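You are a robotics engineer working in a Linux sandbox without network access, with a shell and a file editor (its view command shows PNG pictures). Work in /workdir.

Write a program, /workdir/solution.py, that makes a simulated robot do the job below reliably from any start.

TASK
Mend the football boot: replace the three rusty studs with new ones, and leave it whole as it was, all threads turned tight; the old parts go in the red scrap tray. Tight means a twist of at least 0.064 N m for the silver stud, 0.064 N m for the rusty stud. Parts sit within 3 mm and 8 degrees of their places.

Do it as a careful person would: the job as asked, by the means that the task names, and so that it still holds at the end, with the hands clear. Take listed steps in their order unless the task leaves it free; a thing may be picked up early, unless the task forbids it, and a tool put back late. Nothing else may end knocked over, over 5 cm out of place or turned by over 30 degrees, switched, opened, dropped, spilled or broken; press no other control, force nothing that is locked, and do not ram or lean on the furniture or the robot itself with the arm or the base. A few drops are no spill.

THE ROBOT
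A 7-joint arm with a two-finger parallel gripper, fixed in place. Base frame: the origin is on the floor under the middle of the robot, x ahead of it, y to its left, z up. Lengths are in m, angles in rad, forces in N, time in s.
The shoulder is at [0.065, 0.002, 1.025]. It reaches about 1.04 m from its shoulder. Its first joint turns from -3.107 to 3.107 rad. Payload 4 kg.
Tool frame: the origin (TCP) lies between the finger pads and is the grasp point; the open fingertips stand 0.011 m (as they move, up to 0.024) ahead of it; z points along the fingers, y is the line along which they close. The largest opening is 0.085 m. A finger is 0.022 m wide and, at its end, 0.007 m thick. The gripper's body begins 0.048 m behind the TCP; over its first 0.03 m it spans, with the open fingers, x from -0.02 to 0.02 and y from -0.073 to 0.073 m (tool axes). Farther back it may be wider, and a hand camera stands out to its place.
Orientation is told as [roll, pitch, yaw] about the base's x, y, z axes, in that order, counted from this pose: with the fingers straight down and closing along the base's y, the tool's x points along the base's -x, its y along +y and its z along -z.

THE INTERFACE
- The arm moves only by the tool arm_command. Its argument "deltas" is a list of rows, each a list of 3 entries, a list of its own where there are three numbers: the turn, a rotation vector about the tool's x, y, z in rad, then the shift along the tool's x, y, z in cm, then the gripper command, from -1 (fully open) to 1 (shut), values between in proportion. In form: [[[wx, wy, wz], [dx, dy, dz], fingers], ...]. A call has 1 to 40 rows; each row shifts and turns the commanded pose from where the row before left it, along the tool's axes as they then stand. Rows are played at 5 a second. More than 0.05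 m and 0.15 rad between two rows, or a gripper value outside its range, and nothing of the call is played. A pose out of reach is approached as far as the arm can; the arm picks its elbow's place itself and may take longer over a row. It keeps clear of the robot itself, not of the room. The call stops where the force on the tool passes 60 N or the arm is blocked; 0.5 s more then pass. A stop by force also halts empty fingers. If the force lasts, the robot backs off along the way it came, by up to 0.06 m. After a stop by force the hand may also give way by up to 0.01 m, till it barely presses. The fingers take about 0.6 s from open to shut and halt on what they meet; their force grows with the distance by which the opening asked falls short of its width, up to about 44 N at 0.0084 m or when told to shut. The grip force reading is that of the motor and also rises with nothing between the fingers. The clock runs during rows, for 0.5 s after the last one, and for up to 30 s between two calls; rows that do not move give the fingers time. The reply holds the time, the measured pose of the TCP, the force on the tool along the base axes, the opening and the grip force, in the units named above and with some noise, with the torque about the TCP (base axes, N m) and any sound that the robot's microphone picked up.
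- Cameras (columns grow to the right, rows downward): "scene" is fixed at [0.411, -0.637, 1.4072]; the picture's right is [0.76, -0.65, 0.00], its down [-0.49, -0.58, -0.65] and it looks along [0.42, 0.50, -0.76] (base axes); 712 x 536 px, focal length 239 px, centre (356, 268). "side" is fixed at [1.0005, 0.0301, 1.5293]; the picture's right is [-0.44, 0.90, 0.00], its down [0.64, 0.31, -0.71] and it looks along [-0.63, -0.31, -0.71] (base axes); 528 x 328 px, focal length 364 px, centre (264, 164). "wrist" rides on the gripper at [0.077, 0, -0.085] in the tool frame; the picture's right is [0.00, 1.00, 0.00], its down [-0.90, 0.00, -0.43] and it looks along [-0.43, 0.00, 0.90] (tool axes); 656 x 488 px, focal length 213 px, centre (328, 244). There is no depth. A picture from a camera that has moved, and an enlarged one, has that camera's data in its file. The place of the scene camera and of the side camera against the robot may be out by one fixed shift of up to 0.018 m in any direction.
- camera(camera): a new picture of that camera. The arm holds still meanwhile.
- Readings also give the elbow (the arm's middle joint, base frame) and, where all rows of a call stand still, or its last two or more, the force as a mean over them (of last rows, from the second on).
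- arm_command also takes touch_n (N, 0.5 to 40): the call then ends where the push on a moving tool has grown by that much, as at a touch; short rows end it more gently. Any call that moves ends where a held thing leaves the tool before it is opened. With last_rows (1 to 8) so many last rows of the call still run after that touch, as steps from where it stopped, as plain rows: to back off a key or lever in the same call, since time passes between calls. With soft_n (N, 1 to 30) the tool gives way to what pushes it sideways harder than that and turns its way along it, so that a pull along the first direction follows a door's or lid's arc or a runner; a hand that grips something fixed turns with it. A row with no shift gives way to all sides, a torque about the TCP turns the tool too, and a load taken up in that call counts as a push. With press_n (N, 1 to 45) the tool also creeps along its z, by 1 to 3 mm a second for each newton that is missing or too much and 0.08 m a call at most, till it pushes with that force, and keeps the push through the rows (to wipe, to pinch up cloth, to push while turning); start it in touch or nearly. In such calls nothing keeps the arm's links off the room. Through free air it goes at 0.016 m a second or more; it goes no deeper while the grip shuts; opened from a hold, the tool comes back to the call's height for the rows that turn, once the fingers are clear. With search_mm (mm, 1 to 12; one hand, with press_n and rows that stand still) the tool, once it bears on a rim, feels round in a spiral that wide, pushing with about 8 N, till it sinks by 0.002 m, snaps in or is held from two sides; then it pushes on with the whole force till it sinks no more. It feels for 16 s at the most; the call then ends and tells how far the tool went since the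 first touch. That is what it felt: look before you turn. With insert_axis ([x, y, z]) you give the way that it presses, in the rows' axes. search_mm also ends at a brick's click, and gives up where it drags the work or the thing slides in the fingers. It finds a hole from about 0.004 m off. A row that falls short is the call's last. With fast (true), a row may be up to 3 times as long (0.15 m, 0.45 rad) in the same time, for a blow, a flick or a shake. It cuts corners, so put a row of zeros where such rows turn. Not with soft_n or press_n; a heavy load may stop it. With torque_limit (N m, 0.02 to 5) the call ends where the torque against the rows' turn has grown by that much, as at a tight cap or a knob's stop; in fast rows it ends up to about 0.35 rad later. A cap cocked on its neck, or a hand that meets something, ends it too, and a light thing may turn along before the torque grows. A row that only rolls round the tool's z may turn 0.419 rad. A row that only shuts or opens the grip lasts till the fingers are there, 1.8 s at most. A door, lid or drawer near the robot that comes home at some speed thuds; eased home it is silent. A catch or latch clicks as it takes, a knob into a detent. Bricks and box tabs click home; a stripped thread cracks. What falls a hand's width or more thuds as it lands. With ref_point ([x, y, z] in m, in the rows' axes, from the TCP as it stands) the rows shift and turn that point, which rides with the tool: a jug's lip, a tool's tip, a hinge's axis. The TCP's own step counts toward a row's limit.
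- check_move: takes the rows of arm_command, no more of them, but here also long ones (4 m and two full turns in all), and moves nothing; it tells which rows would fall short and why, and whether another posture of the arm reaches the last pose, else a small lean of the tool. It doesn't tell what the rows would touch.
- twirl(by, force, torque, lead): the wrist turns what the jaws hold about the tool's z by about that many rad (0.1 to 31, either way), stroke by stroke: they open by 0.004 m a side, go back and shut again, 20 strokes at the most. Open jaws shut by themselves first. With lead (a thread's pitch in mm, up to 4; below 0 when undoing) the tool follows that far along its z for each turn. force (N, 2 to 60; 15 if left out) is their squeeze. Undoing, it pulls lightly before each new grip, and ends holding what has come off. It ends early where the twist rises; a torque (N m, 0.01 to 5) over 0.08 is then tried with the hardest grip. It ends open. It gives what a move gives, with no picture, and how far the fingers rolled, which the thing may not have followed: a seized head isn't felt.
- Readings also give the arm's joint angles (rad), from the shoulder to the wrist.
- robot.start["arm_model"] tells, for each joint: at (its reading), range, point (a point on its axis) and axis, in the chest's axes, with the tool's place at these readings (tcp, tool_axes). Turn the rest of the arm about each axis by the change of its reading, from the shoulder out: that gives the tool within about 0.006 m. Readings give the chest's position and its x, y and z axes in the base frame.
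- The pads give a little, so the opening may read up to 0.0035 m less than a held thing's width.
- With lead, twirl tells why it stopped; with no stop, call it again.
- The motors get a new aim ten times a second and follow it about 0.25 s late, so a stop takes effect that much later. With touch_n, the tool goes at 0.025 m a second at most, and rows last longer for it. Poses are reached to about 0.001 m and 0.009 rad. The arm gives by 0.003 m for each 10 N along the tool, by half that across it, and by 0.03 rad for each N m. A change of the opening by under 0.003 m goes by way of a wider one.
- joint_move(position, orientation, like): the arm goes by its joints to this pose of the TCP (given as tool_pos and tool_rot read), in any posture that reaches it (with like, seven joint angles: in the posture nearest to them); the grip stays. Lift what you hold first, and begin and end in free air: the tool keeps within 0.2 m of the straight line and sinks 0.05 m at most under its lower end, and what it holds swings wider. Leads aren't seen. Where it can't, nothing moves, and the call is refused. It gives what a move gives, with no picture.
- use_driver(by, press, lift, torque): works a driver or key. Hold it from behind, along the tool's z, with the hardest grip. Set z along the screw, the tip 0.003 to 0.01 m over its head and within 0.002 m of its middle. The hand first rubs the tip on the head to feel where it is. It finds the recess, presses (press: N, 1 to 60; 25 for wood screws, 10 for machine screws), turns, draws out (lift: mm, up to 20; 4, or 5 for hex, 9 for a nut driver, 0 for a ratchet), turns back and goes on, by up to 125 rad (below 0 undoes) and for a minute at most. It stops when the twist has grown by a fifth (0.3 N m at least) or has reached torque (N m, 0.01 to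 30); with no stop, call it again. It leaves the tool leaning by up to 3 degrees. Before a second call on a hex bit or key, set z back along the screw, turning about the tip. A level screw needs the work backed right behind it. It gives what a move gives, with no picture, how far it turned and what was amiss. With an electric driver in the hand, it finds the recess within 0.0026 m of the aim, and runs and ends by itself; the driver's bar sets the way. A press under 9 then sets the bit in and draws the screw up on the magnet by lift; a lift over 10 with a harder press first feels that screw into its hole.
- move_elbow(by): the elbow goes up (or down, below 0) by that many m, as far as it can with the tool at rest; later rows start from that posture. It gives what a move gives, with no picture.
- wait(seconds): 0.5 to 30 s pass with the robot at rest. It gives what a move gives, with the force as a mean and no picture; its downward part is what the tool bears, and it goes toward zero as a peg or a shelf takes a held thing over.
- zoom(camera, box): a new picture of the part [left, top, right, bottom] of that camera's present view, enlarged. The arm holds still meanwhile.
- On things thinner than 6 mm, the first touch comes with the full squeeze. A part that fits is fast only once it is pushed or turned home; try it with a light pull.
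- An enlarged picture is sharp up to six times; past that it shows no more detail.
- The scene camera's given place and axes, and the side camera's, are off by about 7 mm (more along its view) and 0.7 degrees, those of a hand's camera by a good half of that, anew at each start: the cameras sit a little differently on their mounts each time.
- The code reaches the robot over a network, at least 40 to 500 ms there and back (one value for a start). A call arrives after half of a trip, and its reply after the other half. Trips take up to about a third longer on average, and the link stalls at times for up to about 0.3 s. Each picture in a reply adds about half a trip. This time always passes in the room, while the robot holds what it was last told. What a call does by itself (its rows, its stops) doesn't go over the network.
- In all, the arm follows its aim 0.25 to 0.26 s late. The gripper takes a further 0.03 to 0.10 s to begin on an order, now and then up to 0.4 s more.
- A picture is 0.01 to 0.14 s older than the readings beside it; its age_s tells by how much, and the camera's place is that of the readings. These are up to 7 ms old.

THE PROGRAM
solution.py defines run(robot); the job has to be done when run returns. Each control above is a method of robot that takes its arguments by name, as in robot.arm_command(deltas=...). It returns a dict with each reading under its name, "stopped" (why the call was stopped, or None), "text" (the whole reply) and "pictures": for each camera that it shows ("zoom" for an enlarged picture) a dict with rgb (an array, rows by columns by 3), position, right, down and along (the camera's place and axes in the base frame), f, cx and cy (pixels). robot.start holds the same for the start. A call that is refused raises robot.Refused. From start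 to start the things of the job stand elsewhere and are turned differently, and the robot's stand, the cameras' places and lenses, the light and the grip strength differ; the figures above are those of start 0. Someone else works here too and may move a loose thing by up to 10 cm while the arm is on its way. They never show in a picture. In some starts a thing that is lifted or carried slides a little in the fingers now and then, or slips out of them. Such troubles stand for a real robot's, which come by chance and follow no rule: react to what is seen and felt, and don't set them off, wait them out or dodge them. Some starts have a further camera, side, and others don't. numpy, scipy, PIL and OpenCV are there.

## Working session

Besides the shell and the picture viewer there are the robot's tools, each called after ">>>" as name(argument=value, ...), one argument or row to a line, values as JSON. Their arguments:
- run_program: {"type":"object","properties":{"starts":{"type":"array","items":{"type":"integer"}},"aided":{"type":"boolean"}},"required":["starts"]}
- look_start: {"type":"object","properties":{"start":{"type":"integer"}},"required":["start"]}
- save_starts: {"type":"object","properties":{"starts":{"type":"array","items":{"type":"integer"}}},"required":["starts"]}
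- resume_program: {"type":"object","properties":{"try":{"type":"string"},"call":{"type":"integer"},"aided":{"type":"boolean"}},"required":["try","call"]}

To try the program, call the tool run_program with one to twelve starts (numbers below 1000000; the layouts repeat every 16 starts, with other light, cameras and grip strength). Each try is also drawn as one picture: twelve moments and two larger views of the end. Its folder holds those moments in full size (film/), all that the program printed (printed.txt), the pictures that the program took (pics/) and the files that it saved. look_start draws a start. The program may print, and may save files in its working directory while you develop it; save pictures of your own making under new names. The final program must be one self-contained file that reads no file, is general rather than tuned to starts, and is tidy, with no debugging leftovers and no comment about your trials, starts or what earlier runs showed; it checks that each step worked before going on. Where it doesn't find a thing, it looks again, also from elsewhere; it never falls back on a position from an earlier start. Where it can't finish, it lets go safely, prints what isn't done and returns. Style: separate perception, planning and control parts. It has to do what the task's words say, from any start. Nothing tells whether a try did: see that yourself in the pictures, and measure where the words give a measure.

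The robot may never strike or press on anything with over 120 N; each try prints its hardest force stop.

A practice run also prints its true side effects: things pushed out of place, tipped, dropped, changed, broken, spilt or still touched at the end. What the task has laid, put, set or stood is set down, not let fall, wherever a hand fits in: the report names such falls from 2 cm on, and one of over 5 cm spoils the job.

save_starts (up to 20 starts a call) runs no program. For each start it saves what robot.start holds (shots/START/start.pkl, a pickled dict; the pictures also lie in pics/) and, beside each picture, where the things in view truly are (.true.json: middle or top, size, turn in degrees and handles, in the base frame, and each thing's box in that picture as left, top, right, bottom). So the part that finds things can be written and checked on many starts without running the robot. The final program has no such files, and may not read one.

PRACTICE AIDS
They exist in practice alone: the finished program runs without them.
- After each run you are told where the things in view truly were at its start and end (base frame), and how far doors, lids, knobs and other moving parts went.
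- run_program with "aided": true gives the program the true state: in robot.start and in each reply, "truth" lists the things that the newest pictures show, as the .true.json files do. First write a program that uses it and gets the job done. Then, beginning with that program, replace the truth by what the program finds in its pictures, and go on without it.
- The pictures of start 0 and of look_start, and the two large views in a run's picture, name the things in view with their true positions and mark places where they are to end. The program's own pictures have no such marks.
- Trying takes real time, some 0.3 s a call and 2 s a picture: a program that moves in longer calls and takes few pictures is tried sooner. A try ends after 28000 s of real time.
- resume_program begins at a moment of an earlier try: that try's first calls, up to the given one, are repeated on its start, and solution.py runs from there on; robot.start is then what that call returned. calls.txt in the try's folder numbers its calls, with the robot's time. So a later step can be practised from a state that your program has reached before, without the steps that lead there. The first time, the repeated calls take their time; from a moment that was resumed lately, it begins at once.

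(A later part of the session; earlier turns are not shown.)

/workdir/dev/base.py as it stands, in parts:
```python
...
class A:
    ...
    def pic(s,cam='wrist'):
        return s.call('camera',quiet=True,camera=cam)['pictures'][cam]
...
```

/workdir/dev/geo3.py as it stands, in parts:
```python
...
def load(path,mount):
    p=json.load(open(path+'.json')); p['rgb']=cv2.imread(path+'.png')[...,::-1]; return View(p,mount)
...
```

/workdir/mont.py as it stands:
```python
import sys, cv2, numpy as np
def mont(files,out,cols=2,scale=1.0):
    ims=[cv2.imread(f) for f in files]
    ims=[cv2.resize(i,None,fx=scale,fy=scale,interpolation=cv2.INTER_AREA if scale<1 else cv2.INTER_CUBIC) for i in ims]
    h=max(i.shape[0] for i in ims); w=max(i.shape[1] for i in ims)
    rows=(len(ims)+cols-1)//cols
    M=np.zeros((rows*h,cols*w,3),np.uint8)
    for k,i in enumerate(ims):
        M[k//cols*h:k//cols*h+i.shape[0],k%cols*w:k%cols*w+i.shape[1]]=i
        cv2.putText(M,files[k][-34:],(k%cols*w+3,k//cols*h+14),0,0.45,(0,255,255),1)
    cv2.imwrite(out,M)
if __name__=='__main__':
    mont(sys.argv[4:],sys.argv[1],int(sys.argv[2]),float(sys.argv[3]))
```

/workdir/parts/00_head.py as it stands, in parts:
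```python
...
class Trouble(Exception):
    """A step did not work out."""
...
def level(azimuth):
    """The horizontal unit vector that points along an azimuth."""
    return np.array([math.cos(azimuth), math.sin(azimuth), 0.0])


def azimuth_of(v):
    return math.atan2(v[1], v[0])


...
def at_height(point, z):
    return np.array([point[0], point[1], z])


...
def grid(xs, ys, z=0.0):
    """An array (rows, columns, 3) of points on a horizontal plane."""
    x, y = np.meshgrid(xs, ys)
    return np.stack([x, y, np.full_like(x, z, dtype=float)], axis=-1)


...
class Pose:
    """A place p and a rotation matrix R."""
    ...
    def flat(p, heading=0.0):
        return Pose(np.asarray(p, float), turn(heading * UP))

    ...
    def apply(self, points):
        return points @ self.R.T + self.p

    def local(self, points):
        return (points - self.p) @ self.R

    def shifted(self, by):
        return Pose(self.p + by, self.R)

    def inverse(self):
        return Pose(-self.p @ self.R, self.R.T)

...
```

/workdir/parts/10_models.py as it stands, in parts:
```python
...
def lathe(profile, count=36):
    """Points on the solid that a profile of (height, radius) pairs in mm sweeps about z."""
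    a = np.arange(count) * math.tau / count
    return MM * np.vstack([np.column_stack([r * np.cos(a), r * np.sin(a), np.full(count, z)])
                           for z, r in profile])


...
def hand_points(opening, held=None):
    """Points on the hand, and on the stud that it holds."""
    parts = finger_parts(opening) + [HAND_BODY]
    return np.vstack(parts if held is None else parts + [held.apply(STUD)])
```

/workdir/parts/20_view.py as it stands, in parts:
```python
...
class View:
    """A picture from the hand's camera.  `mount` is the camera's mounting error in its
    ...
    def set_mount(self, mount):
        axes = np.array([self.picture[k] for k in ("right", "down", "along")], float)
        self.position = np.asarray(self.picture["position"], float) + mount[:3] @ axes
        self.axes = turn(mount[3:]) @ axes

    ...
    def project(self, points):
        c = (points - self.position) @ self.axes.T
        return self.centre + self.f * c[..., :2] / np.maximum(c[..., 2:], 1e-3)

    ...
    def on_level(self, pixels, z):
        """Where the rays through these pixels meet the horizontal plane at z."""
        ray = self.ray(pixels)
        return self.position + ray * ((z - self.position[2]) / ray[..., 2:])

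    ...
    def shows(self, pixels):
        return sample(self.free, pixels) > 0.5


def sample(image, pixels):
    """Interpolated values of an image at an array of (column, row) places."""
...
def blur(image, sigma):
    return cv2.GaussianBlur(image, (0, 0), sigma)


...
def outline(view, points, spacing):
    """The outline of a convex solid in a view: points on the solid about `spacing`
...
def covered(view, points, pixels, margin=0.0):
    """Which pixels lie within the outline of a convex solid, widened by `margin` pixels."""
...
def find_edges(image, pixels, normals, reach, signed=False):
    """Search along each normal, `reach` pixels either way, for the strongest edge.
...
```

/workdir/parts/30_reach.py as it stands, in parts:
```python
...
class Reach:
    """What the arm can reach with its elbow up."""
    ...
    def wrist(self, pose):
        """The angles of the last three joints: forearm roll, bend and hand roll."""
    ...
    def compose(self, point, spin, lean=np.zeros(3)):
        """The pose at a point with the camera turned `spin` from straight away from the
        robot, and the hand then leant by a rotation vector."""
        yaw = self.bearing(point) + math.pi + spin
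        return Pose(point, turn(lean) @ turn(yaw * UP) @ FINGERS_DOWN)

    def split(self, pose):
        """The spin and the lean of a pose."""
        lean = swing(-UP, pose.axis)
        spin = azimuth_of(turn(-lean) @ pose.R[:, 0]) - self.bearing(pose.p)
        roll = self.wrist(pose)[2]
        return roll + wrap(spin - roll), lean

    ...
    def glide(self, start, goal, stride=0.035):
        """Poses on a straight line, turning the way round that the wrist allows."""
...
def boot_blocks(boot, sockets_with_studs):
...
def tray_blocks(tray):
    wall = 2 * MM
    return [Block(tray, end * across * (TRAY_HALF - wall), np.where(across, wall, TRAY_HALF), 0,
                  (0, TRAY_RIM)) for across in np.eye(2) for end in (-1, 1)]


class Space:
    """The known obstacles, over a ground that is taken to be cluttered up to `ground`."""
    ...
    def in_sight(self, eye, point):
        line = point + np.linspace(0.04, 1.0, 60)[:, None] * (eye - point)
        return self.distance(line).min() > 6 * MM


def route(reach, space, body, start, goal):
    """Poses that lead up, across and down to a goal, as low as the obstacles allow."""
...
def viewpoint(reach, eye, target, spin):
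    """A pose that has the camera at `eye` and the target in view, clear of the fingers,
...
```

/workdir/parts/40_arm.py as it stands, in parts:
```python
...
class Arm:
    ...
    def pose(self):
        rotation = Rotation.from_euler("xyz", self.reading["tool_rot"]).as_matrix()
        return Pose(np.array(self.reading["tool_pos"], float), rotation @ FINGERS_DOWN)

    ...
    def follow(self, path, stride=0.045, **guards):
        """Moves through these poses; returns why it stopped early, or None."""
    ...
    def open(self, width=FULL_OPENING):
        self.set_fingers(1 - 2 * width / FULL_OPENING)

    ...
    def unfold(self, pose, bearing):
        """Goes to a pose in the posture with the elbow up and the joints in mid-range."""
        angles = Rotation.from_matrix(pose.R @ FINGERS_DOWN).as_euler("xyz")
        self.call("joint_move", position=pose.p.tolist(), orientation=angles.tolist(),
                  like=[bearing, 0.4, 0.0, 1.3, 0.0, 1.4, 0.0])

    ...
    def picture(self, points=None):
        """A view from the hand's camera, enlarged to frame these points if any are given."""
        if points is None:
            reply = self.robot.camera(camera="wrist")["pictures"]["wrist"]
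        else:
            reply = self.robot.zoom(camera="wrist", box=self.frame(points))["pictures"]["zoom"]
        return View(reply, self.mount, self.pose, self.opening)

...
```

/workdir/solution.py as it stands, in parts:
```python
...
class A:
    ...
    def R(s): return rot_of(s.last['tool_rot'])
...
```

```bash
cd /workdir; cat > parts/21_boot.py <<'E'
# ======================================================================================
# Perception: the boot
# ======================================================================================

def blueness(rgb):
    return (rgb[..., 2] - rgb[..., 0]) / (rgb[..., 2] + rgb[..., 0] + 20)


def sole_likeness(view, boot):
    """How well a pose explains the picture: white on the sole, but not around it."""
    x, left, right = SOLE_EDGES.T
    points = grid(np.arange(-0.15, 0.151, 0.005), np.arange(-0.06, 0.061, 0.004), SOLE_LEVEL)
    points = points[view.shows(view.project(boot.apply(points)))]
    pixels = view.project(boot.apply(points))
    white = ((points[:, 1] < np.interp(points[:, 0], x, left))
             & (points[:, 1] > np.interp(points[:, 0], x, right)))
    for solid in [STRIPE] + [HEAD + socket for socket in SOCKETS]:
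        white &= ~covered(view, boot.apply(solid), pixels)
    if white.sum() < 300:
        return 0.0
    return np.corrcoef(white, sample(view.rgb, pixels).min(axis=1) + 1e-3 * pixels[:, 0])[0, 1]


def spot_boot(view):
    """A rough pose of the boot, from the blue stripe on its white sole; or None."""
    labels, count = ndimage.label(blueness(blur(view.rgb, 0.6)) > 0.2)
    found = [(0.6, None)]
    for label in np.flatnonzero(np.bincount(labels.ravel())[1:] > 60) + 1:
        pixels = np.argwhere(labels == label)[:, ::-1]
        if view.ray(pixels)[:, 2].max() > -0.2:
            continue
        points = view.on_level(pixels, view.position[2] - 1.0)
        middle = points.mean(axis=0)
        _, spread, axes = np.linalg.svd(points - middle, full_matrices=False)
        if 3.5 < spread[0] / (spread[1] + 1e-9) < 8:
            drop = 0.278 * STRIPE_LENGTH / (spread[0] / math.sqrt(len(points)))
            middle = view.position + (middle - view.position) * drop
            for forward in (axes[0], -axes[0]):
                boot = Pose.flat(middle, azimuth_of(forward))
                boot = boot.shifted(-boot.R @ STRIPE_MIDDLE)
                found.append((sole_likeness(view, boot), boot))
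    return max(found, key=lambda entry: entry[0])[1]


def boot_edges(view, boot, reach, hidden=()):
    """Edges of the stripe and of the sockets' rings against the white sole.
    Returns the points of the model, the pixels found for them and the normals there,
    and the number of points that were in view."""
    brightness = blur(view.rgb[..., :2].mean(axis=2), 0.8)
    beside = boot.apply(STRIPE_MIDDLE + (STRIPE - STRIPE_MIDDLE) * [1.1, 2.0, 0])
    white = np.percentile(sample(brightness, view.project(beside)), 70)
    solids = [STRIPE] + [SOCKET_RING + socket for socket in SOCKETS]
    points, normals = map(np.vstack, zip(*(outline(view, boot.apply(s), 1.5 * MM) for s in solids)))
    pixels = view.project(points)
    seen = view.shows(pixels)
    for solid in hidden:
        seen &= ~covered(view, solid, pixels, 1.0)
    scale = view.scale(boot.p)
    edges, strength = find_edges(brightness, pixels, normals, max(reach * scale, 2.0), signed=True)
    good = seen & (strength > 0.03 * white)
    good &= sample(brightness, edges + normals * max(2.0, 1.5 * MM * scale)) > 0.6 * white
    return (boot.local(points[good]), edges[good], normals[good]), seen.sum()


def edge_gaps(view, pose, edges):
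    """By how many pixels the edges of a model at a pose miss those that were found."""
    points, pixels, normals = edges
    return ((view.project(pose.apply(points)) - pixels) * normals).sum(axis=1)


def fit_boot(view, boot, studded, held=None, keep_level=True):
    """Refines the boot's pose in one view.  Returns it with its edges and with the share
    of the visible edges that it explains."""
    free = np.array([1, 1, not keep_level, 1]) * MM
    for reach in (6 * MM, 4 * MM, 2 * MM, 1.2 * MM):
        hidden = [boot.apply(HEAD + SOCKETS[k]) for k in studded]
        if held is not None:
            hidden.append((view.tool @ held).apply(1.2 * STUD))
        edges, seen = boot_edges(view, boot, reach, hidden)
        if len(edges[0]) < 25:
            return boot, edges, 0.0

        def moved(x, start=boot):
            return Pose.flat(start.p + (x * free)[:3], start.heading + 10 * (x * free)[3])

        boot = moved(least_squares(lambda x: np.append(edge_gaps(view, moved(x), edges), 0.2 * x),
                                   np.zeros(4), loss="soft_l1", f_scale=0.5).x)
    close = np.abs(edge_gaps(view, boot, edges)) < max(0.4 * MM * view.scale(boot.p), 0.6)
    return boot, edges, close.sum() / seen


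def calibrate(views, rough):
    """The boot's pose and the camera's mounting error, from views from several sides."""
    used, found = [], []
    for view in views:
        boot = spot_boot(view)
        if boot is not None:
            boot, edges, share = fit_boot(view, boot, range(len(SOCKETS)), keep_level=False)
            if share > 0.5:
                used.append(view)
                found.append(edges)
    if len(used) < len(views) - 1:
        return None

    def gaps(x):
        for view in used:
            view.set_mount(x[4:] * MM)
        boot = Pose.flat(rough.p + x[:3] * MM, rough.heading + x[3] * MM)
        return np.concatenate([edge_gaps(v, boot, e) for v, e in zip(used, found)] + [x[4:] / 10])

    fit = least_squares(gaps, np.zeros(10), loss="soft_l1", f_scale=0.5)
    misses = np.split(np.abs(fit.fun), np.cumsum([len(edges[0]) for edges in found]))[:-1]
    if max(np.median(miss) for miss in misses) > 0.7:
        return None
    return Pose.flat(rough.p + fit.x[:3] * MM, rough.heading + fit.x[3] * MM), fit.x[4:] * MM


def rustiness(rgb):
    return (rgb[..., 0] - rgb[..., 1]) / (rgb[..., 0] + rgb[..., 1] + 10)


def socket_contents(view, boot):
    """For each socket: "rusty", "silver" or "empty"; None where the view doesn't show it."""
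    contents = []
    for socket in SOCKETS:
        top, rim = (view.project(boot.apply(socket + lathe([ring]))) for ring in ((18, 3), (0, 7)))
        if view.shows(top).mean() < 0.8 or view.shows(rim).mean() < 0.8:
            contents.append(None)
        elif (blueness(sample(view.rgb, rim)) > 0.2).mean() > 0.6:
            contents.append("empty")
        else:
            contents.append("rusty" if np.median(rustiness(sample(view.rgb, top))) > 0.2 else "silver")
    return contents


E
cat > dev/load.py <<'E'
import glob,json,pickle,sys,os,time
sys.path.insert(0,'/workdir')
for _f in sorted(glob.glob('/workdir/parts/*.py')): exec(compile(open(_f).read(),_f,'exec'))
np.set_printoptions(precision=4,suppress=True,linewidth=160)
def tool_of(pic):
    c=Pose(np.array(pic['position'],float),np.array([pic['right'],pic['down'],pic['along']],float).T)
    return c@CAMERA.inverse()
def load_pic(path):
    j=json.load(open(path.replace('.png','.json'))); j['rgb']=cv2.imread(path)[...,::-1].copy(); return j
def bgr(view): return np.ascontiguousarray(view.rgb[...,::-1]).clip(0,255).astype(np.uint8)
def draw(im,view,pts,col=(0,255,0),sp=0.001):
    P,N=outline(view,pts,sp)
    for p in view.project(P): cv2.circle(im,tuple(np.round(p).astype(int)),1,col,-1)
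def tile(ims,out,cols,scale=1.0):
    ims=[cv2.resize(i,None,fx=scale,fy=scale,interpolation=cv2.INTER_AREA if scale<1 else cv2.INTER_CUBIC) for i in ims]
    h=max(i.shape[0] for i in ims); w=max(i.shape[1] for i in ims); rows=-(-len(ims)//cols)
    M=np.zeros((rows*h,cols*w,3),np.uint8)
    for k,i in enumerate(ims): M[k//cols*h:k//cols*h+i.shape[0],k%cols*w:k%cols*w+i.shape[1]]=i if i.ndim==3 else i[...,None]
    cv2.imwrite(out,M)
E
cat > dev/t1.py <<'E'
exec(open('dev/load.py').read())
for s in (5,6,13,10):
    rec=pickle.load(open(f'runs/011_start{s}/rec.pkl','rb'))
    b=[t for r in rec for t in r['truth'] if t['name']=='football boot'][0]
    V=[View(r['pic'],np.zeros(6),Pose(r['p'],r['R']),r['w']) for r in rec if r['tag'] in('over','cal')]
    t=time.time(); rough=spot_boot(V[0]); print(s,b['centre'],b['yaw'],rough.p,np.degrees(rough.heading),sole_likeness(V[0],rough),time.time()-t)
    for v in V:
        g=spot_boot(v); f=fit_boot(v,g,range(6),keep_level=False); print('   ',round(sole_likeness(v,g),2),f[0].p,round(f[2],2),len(f[1][0]),socket_contents(v,f[0]))
    t=time.time(); boot,m=calibrate(V[1:],rough); print(boot.p,np.degrees(boot.heading),m*1000,time.time()-t)
ims=[]
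for s in range(32):
    st=pickle.load(open(f'shots/{s}/start.pkl','rb')); p=st['pictures']['wrist']; v=View(p,np.zeros(6),tool_of(p)); g=spot_boot(v)
    print(s,None if g is None else (g.p,round(np.degrees(g.heading)),round(sole_likeness(v,g),2)),round(p['f']),p['rgb'].shape, (tool_of(p).p-st['tool_pos'])*1000)
im=bgr(v); im[v.free<0.5]//=2; im[v.free<0.5]+=60; cv2.imwrite('v/a.png',im)
E
python3 dev/t1.py; cat runs/011_start5/pics/004_zoom.json
```

```text
5 [0.35, -0.392, 0.817] -135.0 [ 0.3511 -0.3882  0.8792] -134.80928810991392 0.7664896323686944 0.08630013465881348
    0.77 [ 0.3487 -0.3891  0.8941] 1.0 166 ['silver', 'silver', 'rusty', 'rusty', 'rusty', 'silver']
    0.73 [ 0.3476 -0.3879  0.8935] 0.96 257 ['silver', 'silver', 'rusty', 'rusty', 'rusty', 'silver']
    0.81 [ 0.3498 -0.391   0.8944] 0.95 253 ['silver', 'silver', 'rusty', 'rusty', 'rusty', 'silver']
    0.72 [ 0.3464 -0.3887  0.8932] 0.84 219 [None, 'silver', 'rusty', 'rusty', 'rusty', 'silver']
    0.79 [ 0.3489 -0.3877  0.894 ] 1.0 234 [None, None, 'rusty', 'rusty', 'rusty', 'silver']
    0.7 [ 0.3467 -0.3868  0.8929] 0.97 264 ['silver', 'silver', 'rusty', 'rusty', 'rusty', 'silver']
[ 0.3505 -0.3926  0.881 ] -135.04482448783295 [-0.2422 -0.3035 13.2306  7.454   1.868  -4.9266] 1.1653950214385986
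6 [0.392, 0.421, 0.817] -45.0 [0.3905 0.4245 0.8605] -44.7925225507479 0.7696508677930982 0.05362892150878906
    0.77 [0.3908 0.4211 0.872 ] 1.0 142 ['silver', 'silver', 'rusty', 'rusty', 'rusty', 'silver']
    0.76 [0.3918 0.4211 0.874 ] 0.95 255 ['silver', 'silver', 'rusty', 'rusty', 'rusty', 'silver']
    0.8 [0.3907 0.4199 0.8742] 0.97 261 ['silver', 'silver', 'rusty', 'rusty', 'rusty', 'silver']
    0.71 [0.3934 0.4197 0.8744] 0.85 224 [None, 'silver', 'rusty', 'rusty', 'rusty', 'silver']
    0.71 [0.3915 0.4231 0.8741] 0.99 262 [None, 'silver', 'rusty', 'rusty', 'rusty', 'silver']
    0.74 [0.3922 0.4217 0.8742] 0.97 263 ['silver', 'silver', 'rusty', 'rusty', 'rusty', 'silver']
[0.3917 0.4202 0.8823] -44.89424550069226 [-0.9647  2.8248 -7.7974 -3.5381 -1.4816 -3.7984] 1.0893616676330566
{"position": [0.3335, -0.3848, 1.0763], "right": [0.8196, 0.5729, -0.0008], "down": [0.5388, -0.7705, 0.3405], "along": [0.1944, -0.2796, -0.9402], "f": 410.7, "cx": 332.6, "cy": 349.1, "age_s": 0.029}Traceback (most recent call last):
  File "/workdir/dev/t1.py", line 6, in <module>
    t=time.time(); rough=spot_boot(V[0]); print(s,b['centre'],b['yaw'],rough.p,np.degrees(rough.heading),sole_likeness(V[0],rough),time.time()-t)
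                                                                       ^^^^^^^
AttributeError: 'NoneType' object has no attribute 'p'
```

```bash
cd /workdir; python3 mont.py v/a.png 3 0.9 runs/011_start13/pics/{002,004,007,009,012,014}*.png; cat > dev/t2.py <<'E'
exec(open('dev/load.py').read())
rec=pickle.load(open(f'runs/011_start13/rec.pkl','rb'))
for r in rec:
  if r['tag'] not in('over','cal'): continue
  view=View(r['pic'],np.zeros(6),Pose(r['p'],r['R']),r['w'])
  labels, count = ndimage.label(blueness(blur(view.rgb, 0.6)) > 0.2)
  for label in np.flatnonzero(np.bincount(labels.ravel())[1:] > 60) + 1:
        pixels = np.argwhere(labels == label)[:, ::-1]
        points = view.on_level(pixels, view.position[2] - 1.0)
        middle = points.mean(axis=0)
        _, spread, axes = np.linalg.svd(points - middle, full_matrices=False)
        print(len(pixels),pixels.mean(0),spread[0]/spread[1])
  print()
E
python3 dev/t2.py | head -20
```

```text
247 [260.8907 290.6194] 5.5078023541443635
212 [ 48.1934 332.1321] 4.288062819980892

1161 [358.7941 160.0293] 1.3030329392489288
97 [335.3608 139.8454] 2.4047133831151024
68 [226.0441 186.1324] 2.8100621104331083
1394 [373.906  251.4971] 5.91118369941161

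213 [356.2066 138.0516] 4.651641135280751
166 [365.8133 155.7048] 4.692131792755117
448 [346.6696 167.2835] 3.743246644825492
81 [223.8765 184.1481] 2.7602107578918567
1456 [375.5501 250.511 ] 5.852707010427724

275 [279.0945  58.5673] 2.424363283761858
203 [216.4729 117.7389] 2.3826976228155647
169 [366.5976 155.8521] 2.7907967387749752
155 [263.4129 231.4581] 2.661937992337553
4510 [364.2778 311.2707] 5.702688928016762
182 [489.7692 396.6044] 2.782690695990719[ WARN:0@0.054] global loadsave.cpp:275 findDecoder imread_('runs/011_start13/pics/004*.png'): can't open/read file: check file path/integrity
Traceback (most recent call last):
  File "/workdir/mont.py", line 13, in <module>
    mont(sys.argv[4:],sys.argv[1],int(sys.argv[2]),float(sys.argv[3]))
    ~~~~^^^^^^^^^^^^^^^^^^^^^^^^^^^^^^^^^^^^^^^^^^^^^^^^^^^^^^^^^^^^^^
  File "/workdir/mont.py", line 4, in mont
    ims=[cv2.resize(i,None,fx=scale,fy=scale,interpolation=cv2.INTER_AREA if scale<1 else cv2.INTER_CUBIC) for i in ims]
         ~~~~~~~~~~^^^^^^^^^^^^^^^^^^^^^^^^^^^^^^^^^^^^^^^^^^^^^^^^^^^^^^^^^^^^^^^^^^^^^^^^^^^^^^^^^^^^^^^
cv2.error: OpenCV(4.12.0) /io/opencv/modules/imgproc/src/resize.cpp:4208: error: (-215:Assertion failed) !ssize.empty() in function 'resize'
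```

View /workdir/v/a.png

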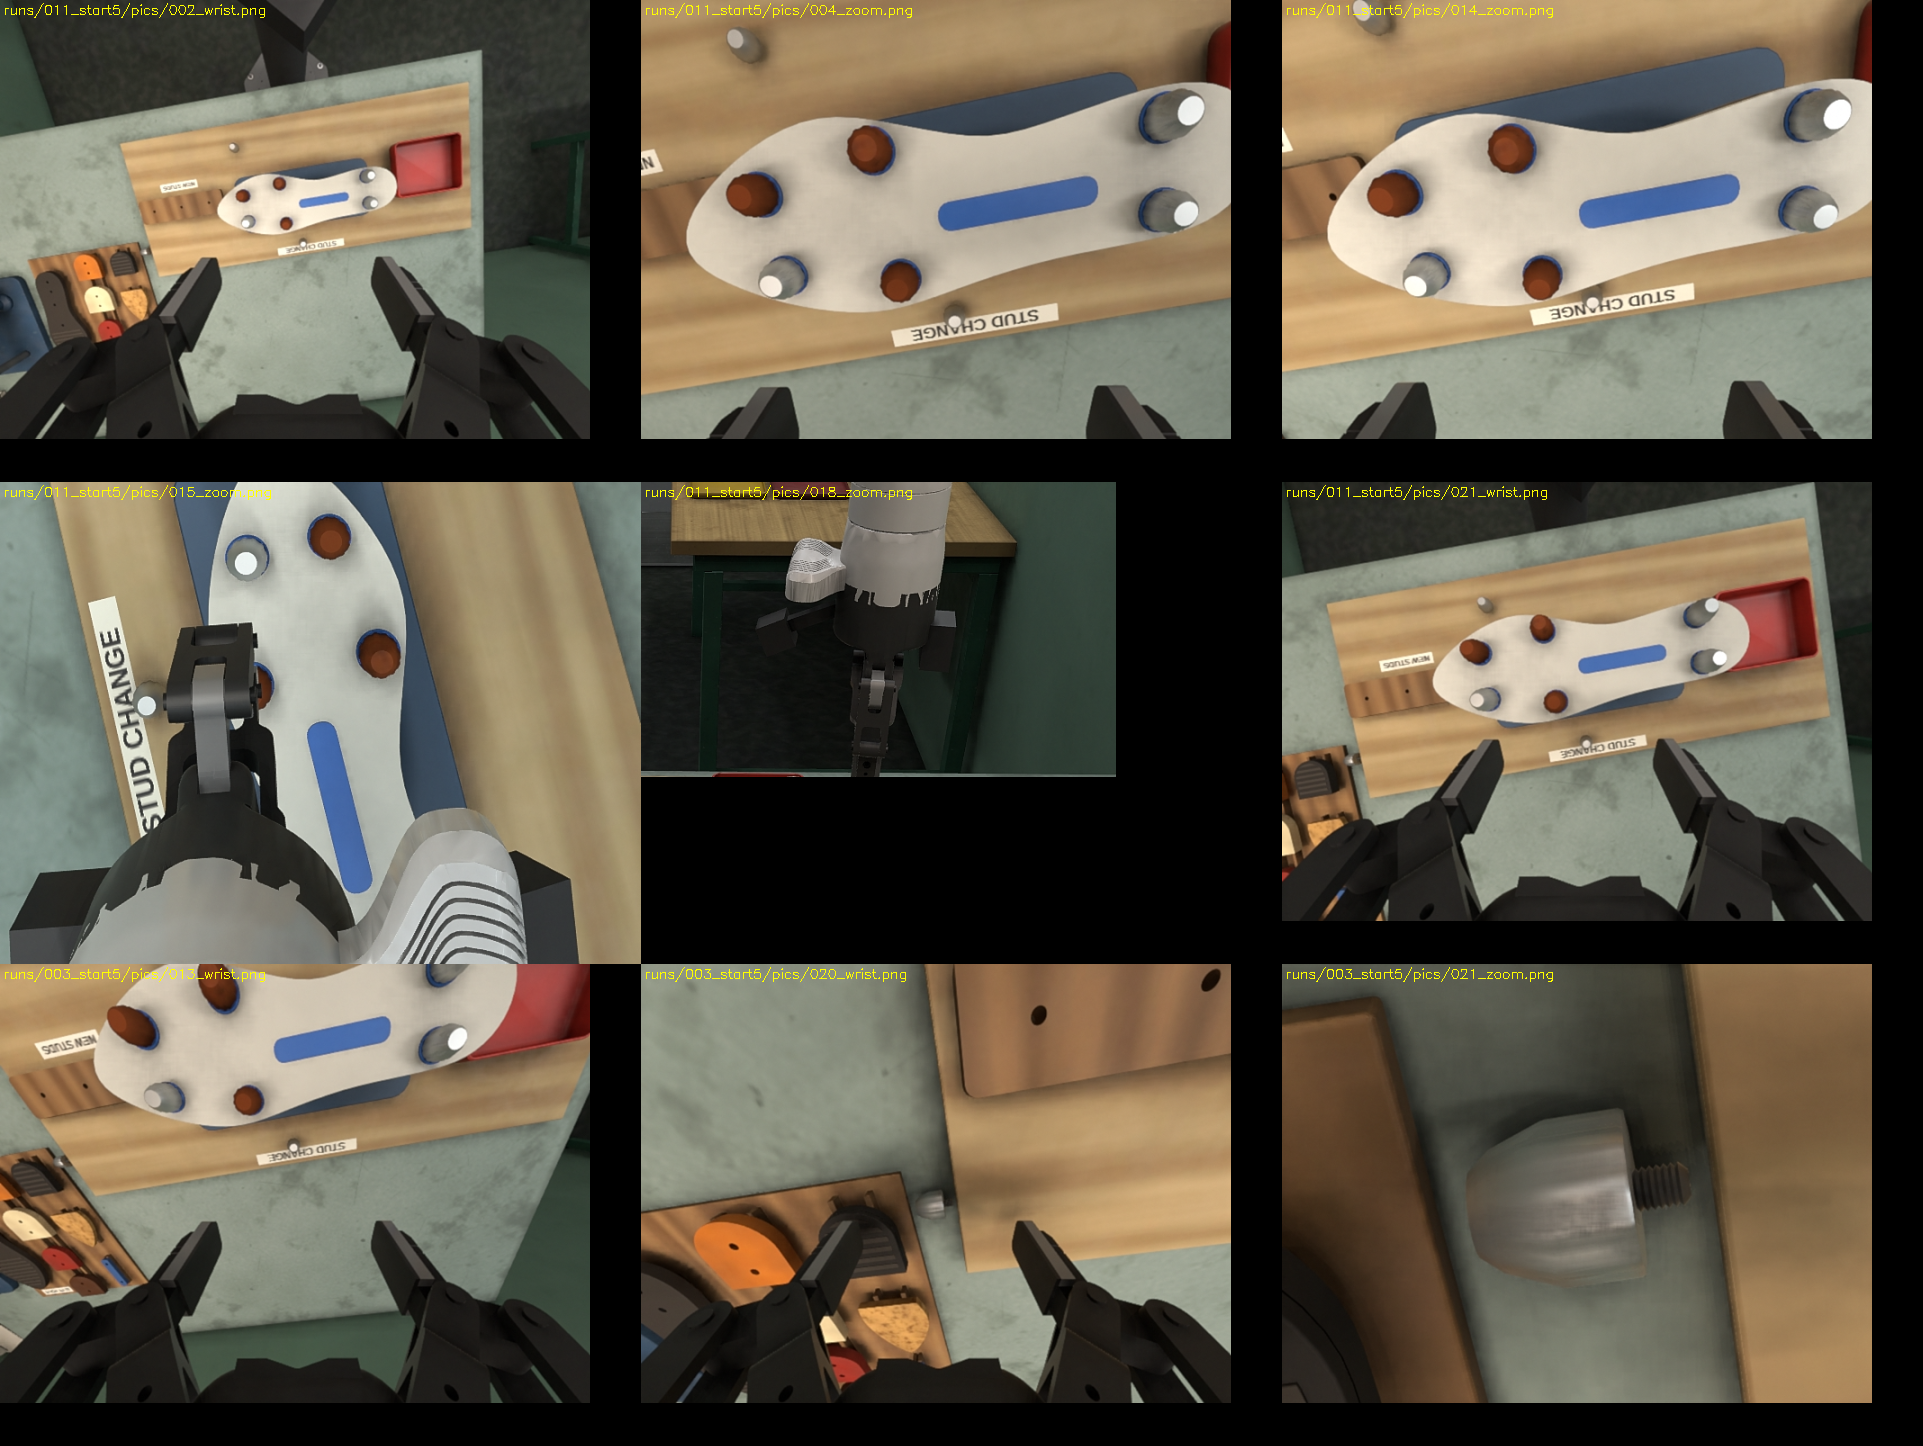

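```bash
cd /workdir; cat > dev/t2.py <<'E'
exec(open('dev/load.py').read())
rec=pickle.load(open(f'runs/011_start13/rec.pkl','rb'))
ims=[]
for r in rec[:2]:
  v=View(r['pic'],np.zeros(6),Pose(r['p'],r['R']),r['w']); im=bgr(v); im[v.free<0.5]//=2; im[v.free<0.5]+=60; ims.append(im)
tile(ims,'v/a.png',2)
E
python3 dev/t2.py
```

```text
(no output)
```

View /workdir/v/a.png

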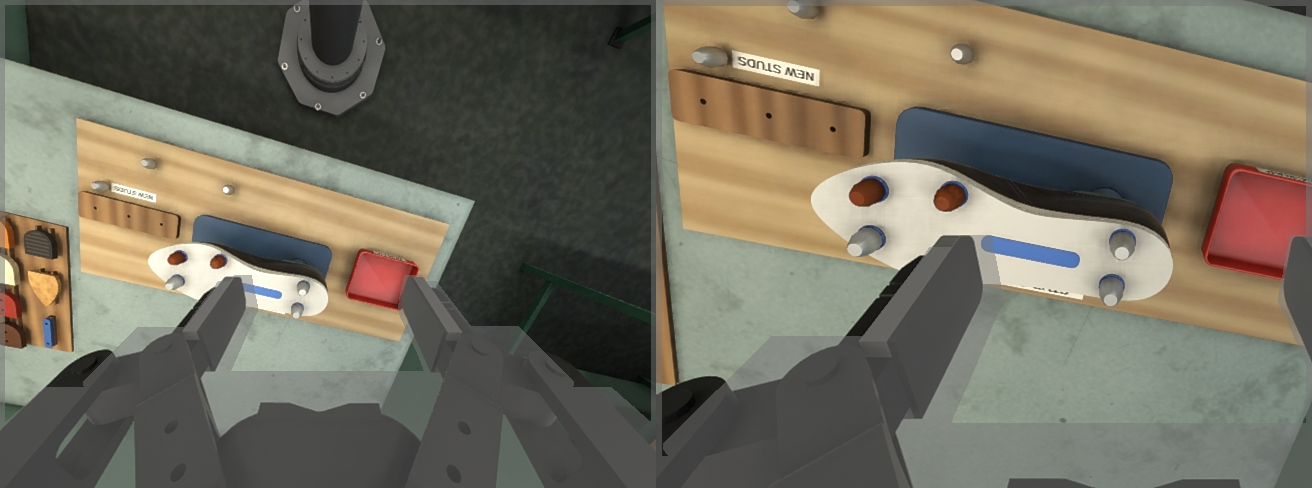

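```bash
cd /workdir; cat > parts/50_job.py <<'E'
# ======================================================================================
# The job
# ======================================================================================

class Bench:
    """What is known of the work bench, and the moves and looks that keep it up to date."""
    EYE_LEVEL = 0.175          # the camera's height over the sockets when it looks round

    def __init__(self, robot):
        self.arm = Arm(robot)
        self.reach = Reach(robot.start)
        self.boot = None
        self.tray = None
        self.sockets = ["silver"] * len(SOCKETS)
        self.held = None

    def height(self, level_over_sockets):
        return self.boot.p[2] + level_over_sockets

    def studded(self, but=None):
        return [k for k, content in enumerate(self.sockets) if content != "empty" and k != but]

    def space(self, but=None):
        blocks = boot_blocks(self.boot, self.studded(but))
        if self.tray is not None:
            blocks += tray_blocks(self.tray)
        return Space(blocks, self.height(BOARD_LEVEL) + 30 * MM)

    def travel(self, goal):
        body = hand_points(self.arm.opening, self.held)
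        stopped = self.arm.follow(route(self.reach, self.space(), body, self.arm.pose, goal))
        if stopped:
            raise Trouble(f"a move was stopped: {stopped}")

    def stand_to_see(self, target, offset, spin=None):
        """Brings the camera to eye level, by an offset beside a target; False if it can't."""
        eye = at_height(target + offset, self.height(self.EYE_LEVEL))
        spin = self.reach.split(self.arm.pose)[0] if spin is None else spin
        pose = viewpoint(self.reach, eye, target, spin)
        if pose is not None:
            self.travel(pose)
        return pose is not None

    def sweep_for_boot(self):
        """Looks round the robot until the boot shows; returns its rough pose."""
        arm, reach = self.arm, self.reach
        ahead = np.clip(reach.bearing(arm.pose.p), -0.6, 0.6)
        z = max(arm.pose.p[2], reach.shoulder[2] + 0.08)

        def station(bearing, radius, lean):
            point = at_height(reach.shoulder + radius * level(bearing), z)
            return reach.compose(point, 0.0, -lean * level(bearing + math.pi / 2))

        arm.unfold(station(ahead, 0.5, 0.25), ahead)
        bearing = ahead
        for radius, lean, span in ((0.5, 0.25, 1.3), (0.4, 0.1, 2.3), (0.55, 0.5, 2.3)):
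            stops = np.arange(-span, span + 0.1, span / 2.5)
            for goal in sorted([bearing, *stops], key=lambda b: abs(b - bearing) + 5 * (b > bearing)):
                way = np.linspace(bearing, goal, 2 + int(abs(goal - bearing) / 0.08))
                arm.follow(reach.glide(arm.pose, station(bearing, radius, lean))
                           + [station(b, radius, lean) for b in way])
                bearing = goal
                boot = spot_boot(arm.picture())
                if boot is not None:
                    return boot
        raise Trouble("the boot is not to be seen")

    def boot_picture(self):
        return self.arm.picture(self.boot.apply(grid([-0.17, 0.17], [-0.08, 0.08])))

    def find_boot(self):
        """Finds the boot, and on it the error with which the camera is mounted."""
        for _ in range(3):
            self.boot = self.sweep_for_boot()
            self.stand_to_see(self.boot.p, np.zeros(3), 0.0)
            closer = spot_boot(self.arm.picture())
            if closer is None:
                continue
            self.boot = closer
            outward, views = self.reach.bearing(self.boot.p), []
            for spin, distance in ((0.0, -0.05), (-1.0, 0.07), (-2.0, 0.0), (0.0, 0.07),
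                                   (1.0, -0.04), (2.0, 0.07)):
                if self.stand_to_see(self.boot.p, distance * level(outward + spin), spin):
                    views.append(self.boot_picture())
            fit = calibrate(views, self.boot) if len(views) >= 4 else None
            if fit is not None:
                self.boot, self.arm.mount = fit
                self.sockets = [max(("rusty", "silver", "empty"), key=votes.count) for votes
                                in zip(*(socket_contents(view, self.boot) for view in views))]
                return
        raise Trouble("the boot could not be measured")


E
cat > dev/rec.py <<'E'
import pickle, time, traceback
class Rec:
    """dev wrapper: logs calls, keeps the truth and the picture numbers"""
    def __init__(s,robot):
        s.r=robot; s.start=robot.start; s.Refused=robot.Refused; s.n=0; s.f=open('log.txt','w'); s.truth={}; s.pics=[]; s.tag=''; s.last=robot.start; s.note(robot.start)
    def note(s,o):
        if o.get('truth') is not None: s.now=o['truth']
    def log(s,*a): print(*a,file=s.f,flush=True)
    def __getattr__(s,name):
        fn=getattr(s.r,name)
        def call(**kw):
            s.n+=1; t=time.time()
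            try: o=fn(**kw)
            except Exception as e: s.log(s.n,name,'EXC',e); raise
            s.note(o)
            k={a:(len(b) if a=='deltas' else np.round(b,3).tolist() if not isinstance(b,str) else b) for a,b in kw.items()}
            if o.get('pictures'):
                for c,p in o['pictures'].items(): s.pics.append(dict(n=s.n,tag=s.tag,pic={a:b for a,b in p.items() if a!='rgb'},jpg=cv2.imencode('.png',np.asarray(p['rgb']))[1],p=s.last['tool_pos'],rot=s.last['tool_rot'],w=s.last['grip_width'],truth=o.get('truth')))
                s.log(s.n,name,s.tag,k)
            else:
                s.last=o if 'tool_pos' in o else s.last
                extra=[l for l in o['text'].split('\n') if not l.startswith(('chest','elbow','joint angles','joints allow','clock','tool_','wrist_f','torque','grip','truth'))]
                s.log(s.n,name,k,'t',o.get('clock'),o.get('tool_pos'),o.get('tool_rot'),'w',o.get('grip_width'),'F',o.get('wrist_force'),'q',o.get('joint angles'),' ; '.join(extra)[:400])
            return o
        return call
    def save(s,**kw): pickle.dump(dict(pics=s.pics,**kw),open('rec.pkl','wb'))
E
cat > dev/c1.py <<'E'
def run(robot):
    r=Rec(robot); b=Bench(r); arm=b.arm; seen={}
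    def grab():
        for t in r.now:
            if 'stud' in t['name'] and t['centre'][2]<0.87: seen[t.get('id',tuple(np.round(np.array(t['centre'])[:2],2)))]=t
    try:
        r.tag='boot'; b.find_boot(); tb=[t for t in r.now if t['name']=='football boot']
        print('boot',b.boot.p.round(4),round(math.degrees(b.boot.heading),1),tb and tb[0]['centre'],(arm.mount*1000).round(1),[s[0] for s in b.sockets],r.last['clock'])
        for x,y in ((-250,-125),(-250,105),(50,105),(350,105),(350,-125),(50,-125)):
            c=b.boot.apply(np.array([x*MM,y*MM,BOARD_LEVEL]))
            ok=b.stand_to_see(c,np.zeros(3),0.0)
            if not ok: print('no station',x,y); continue
            r.tag='survey'; arm.picture(b.boot.apply(grid([x*MM-.17,x*MM+.17],[y*MM-.125,y*MM+.125],BOARD_LEVEL))); grab()
            r.tag='wide'; arm.picture(); grab()
        for t in list(seen.values()):
            c=np.array(t['centre']); away=azimuth_of(b.boot.R@np.array([0,b.boot.local(c)[1],0]))
            n=0
            for off in (np.zeros(3),0.14*level(away+1.4),0.14*level(away),0.14*level(away-1.4),0.14*level(away+3.14)):
                if not b.space().in_sight(at_height(c+off,b.height(b.EYE_LEVEL)),c): continue
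                if b.stand_to_see(c,off):
                    r.tag='close %.3f %.3f %.3f'%tuple(c); arm.picture(c+grid([-.03,.03],[-.03,.03])); n+=1
            print(c,t['tilt'],n)
    except Exception: traceback.print_exc()
    r.save(boot=(b.boot.p,b.boot.heading),mount=arm.mount)
E
cat > mk.sh <<'E'
#!/bin/bash
# mk.sh [dev tail files...]
cd /workdir; cat parts/*.py "$@" > solution.py; python3 -m py_compile solution.py && wc -l solution.py
E
chmod +x mk.sh; ./mk.sh dev/rec.py dev/c1.py
cat > dev/fake.py <<'E'
exec(open('dev/load.py').read())
st=pickle.load(open('shots/13/start.pkl','rb')); R=Reach(st); print(R.shoulder,R.upper,R.fore,R.hand)
for s in (0,1,2,3):
    st=pickle.load(open(f'shots/{s}/start.pkl','rb')); R=Reach(st); print(R.shoulder,R.upper,R.fore,R.hand)
boot=Pose.flat([0.527,-0.498,0.881],np.radians(-135)); sp=Space(boot_blocks(boot,range(6)),0.784); body=hand_points(0.085); print(len(body))
cur=R.compose(np.array([.5,0,1.1]),0.)
for x,y in ((-250,-125),(-250,105),(50,105),(350,105),(350,-125),(50,-125)):
    c=boot.apply(np.array([x*MM,y*MM,BOARD_LEVEL])); t=time.time(); p=viewpoint(R,at_height(c,1.056),c,0.0)
    path=route(R,sp,body,cur,p); cur=p; print(p.p,R.split(p),R.wrist(p),len(path),time.time()-t)
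E
python3 dev/fake.py
```

```text
898 solution.py
[ 0.06   -0.0001  1.0249] 0.42087214210493906 0.3144275592246965 0.3095000646203487
[0.0599 0.0001 1.0248] 0.420799370246677 0.3144239971757882 0.30950016155084636
[0.06   0.     1.0249] 0.4207530748550745 0.3144256032831932 0.30950003231017603
[0.0599 0.0001 1.0247] 0.4208204130029816 0.31446991907017113 0.30950016155084636
[0.06   0.     1.0248] 0.42072405445850125 0.31446777259363157 0.30950008077543373
1130
[ 0.5444 -0.2031  0.971 ] (5.10702591327572e-15, array([0., 0., 0.])) (0.0, 1.2513708441809128, 5.10702591327572e-15) 11 0.03247237205505371
[ 0.736  -0.3723  0.9518] (6.807614074018333e-15, array([-0.1467, -0.2663,  0.    ])) (0.0, 1.3076777895272116, 7.251703283868396e-15) 10 0.03147101402282715
[ 0.5274 -0.5614  0.9583] (6.4973621764868355e-15, array([-0.1414, -0.1177,  0.    ])) (1.4901161193847656e-08, 1.4509207149978338, 6.4973621764868355e-15) 11 0.0309140682220459
[ 0.379  -0.795   0.9469] (-0.43747061949849203, array([-0.5234, -0.21  ,  0.    ])) (0.0, 0.99537249028606, -0.4374706194984969) 13 0.041101932525634766
[ 0.1761 -0.5816  0.971 ] (4.8849813083506896e-15, array([0., 0., 0.])) (0.0, 1.3943693104628094, 4.8849813083506896e-15) 11 0.030876636505126953
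[ 0.3562 -0.384   0.971 ] (4.884981308350689e-15, array([0., 0., 0.])) (0.0, 1.1864524243444035, 4.884981308350689e-15) 10 0.0280303955078125
```

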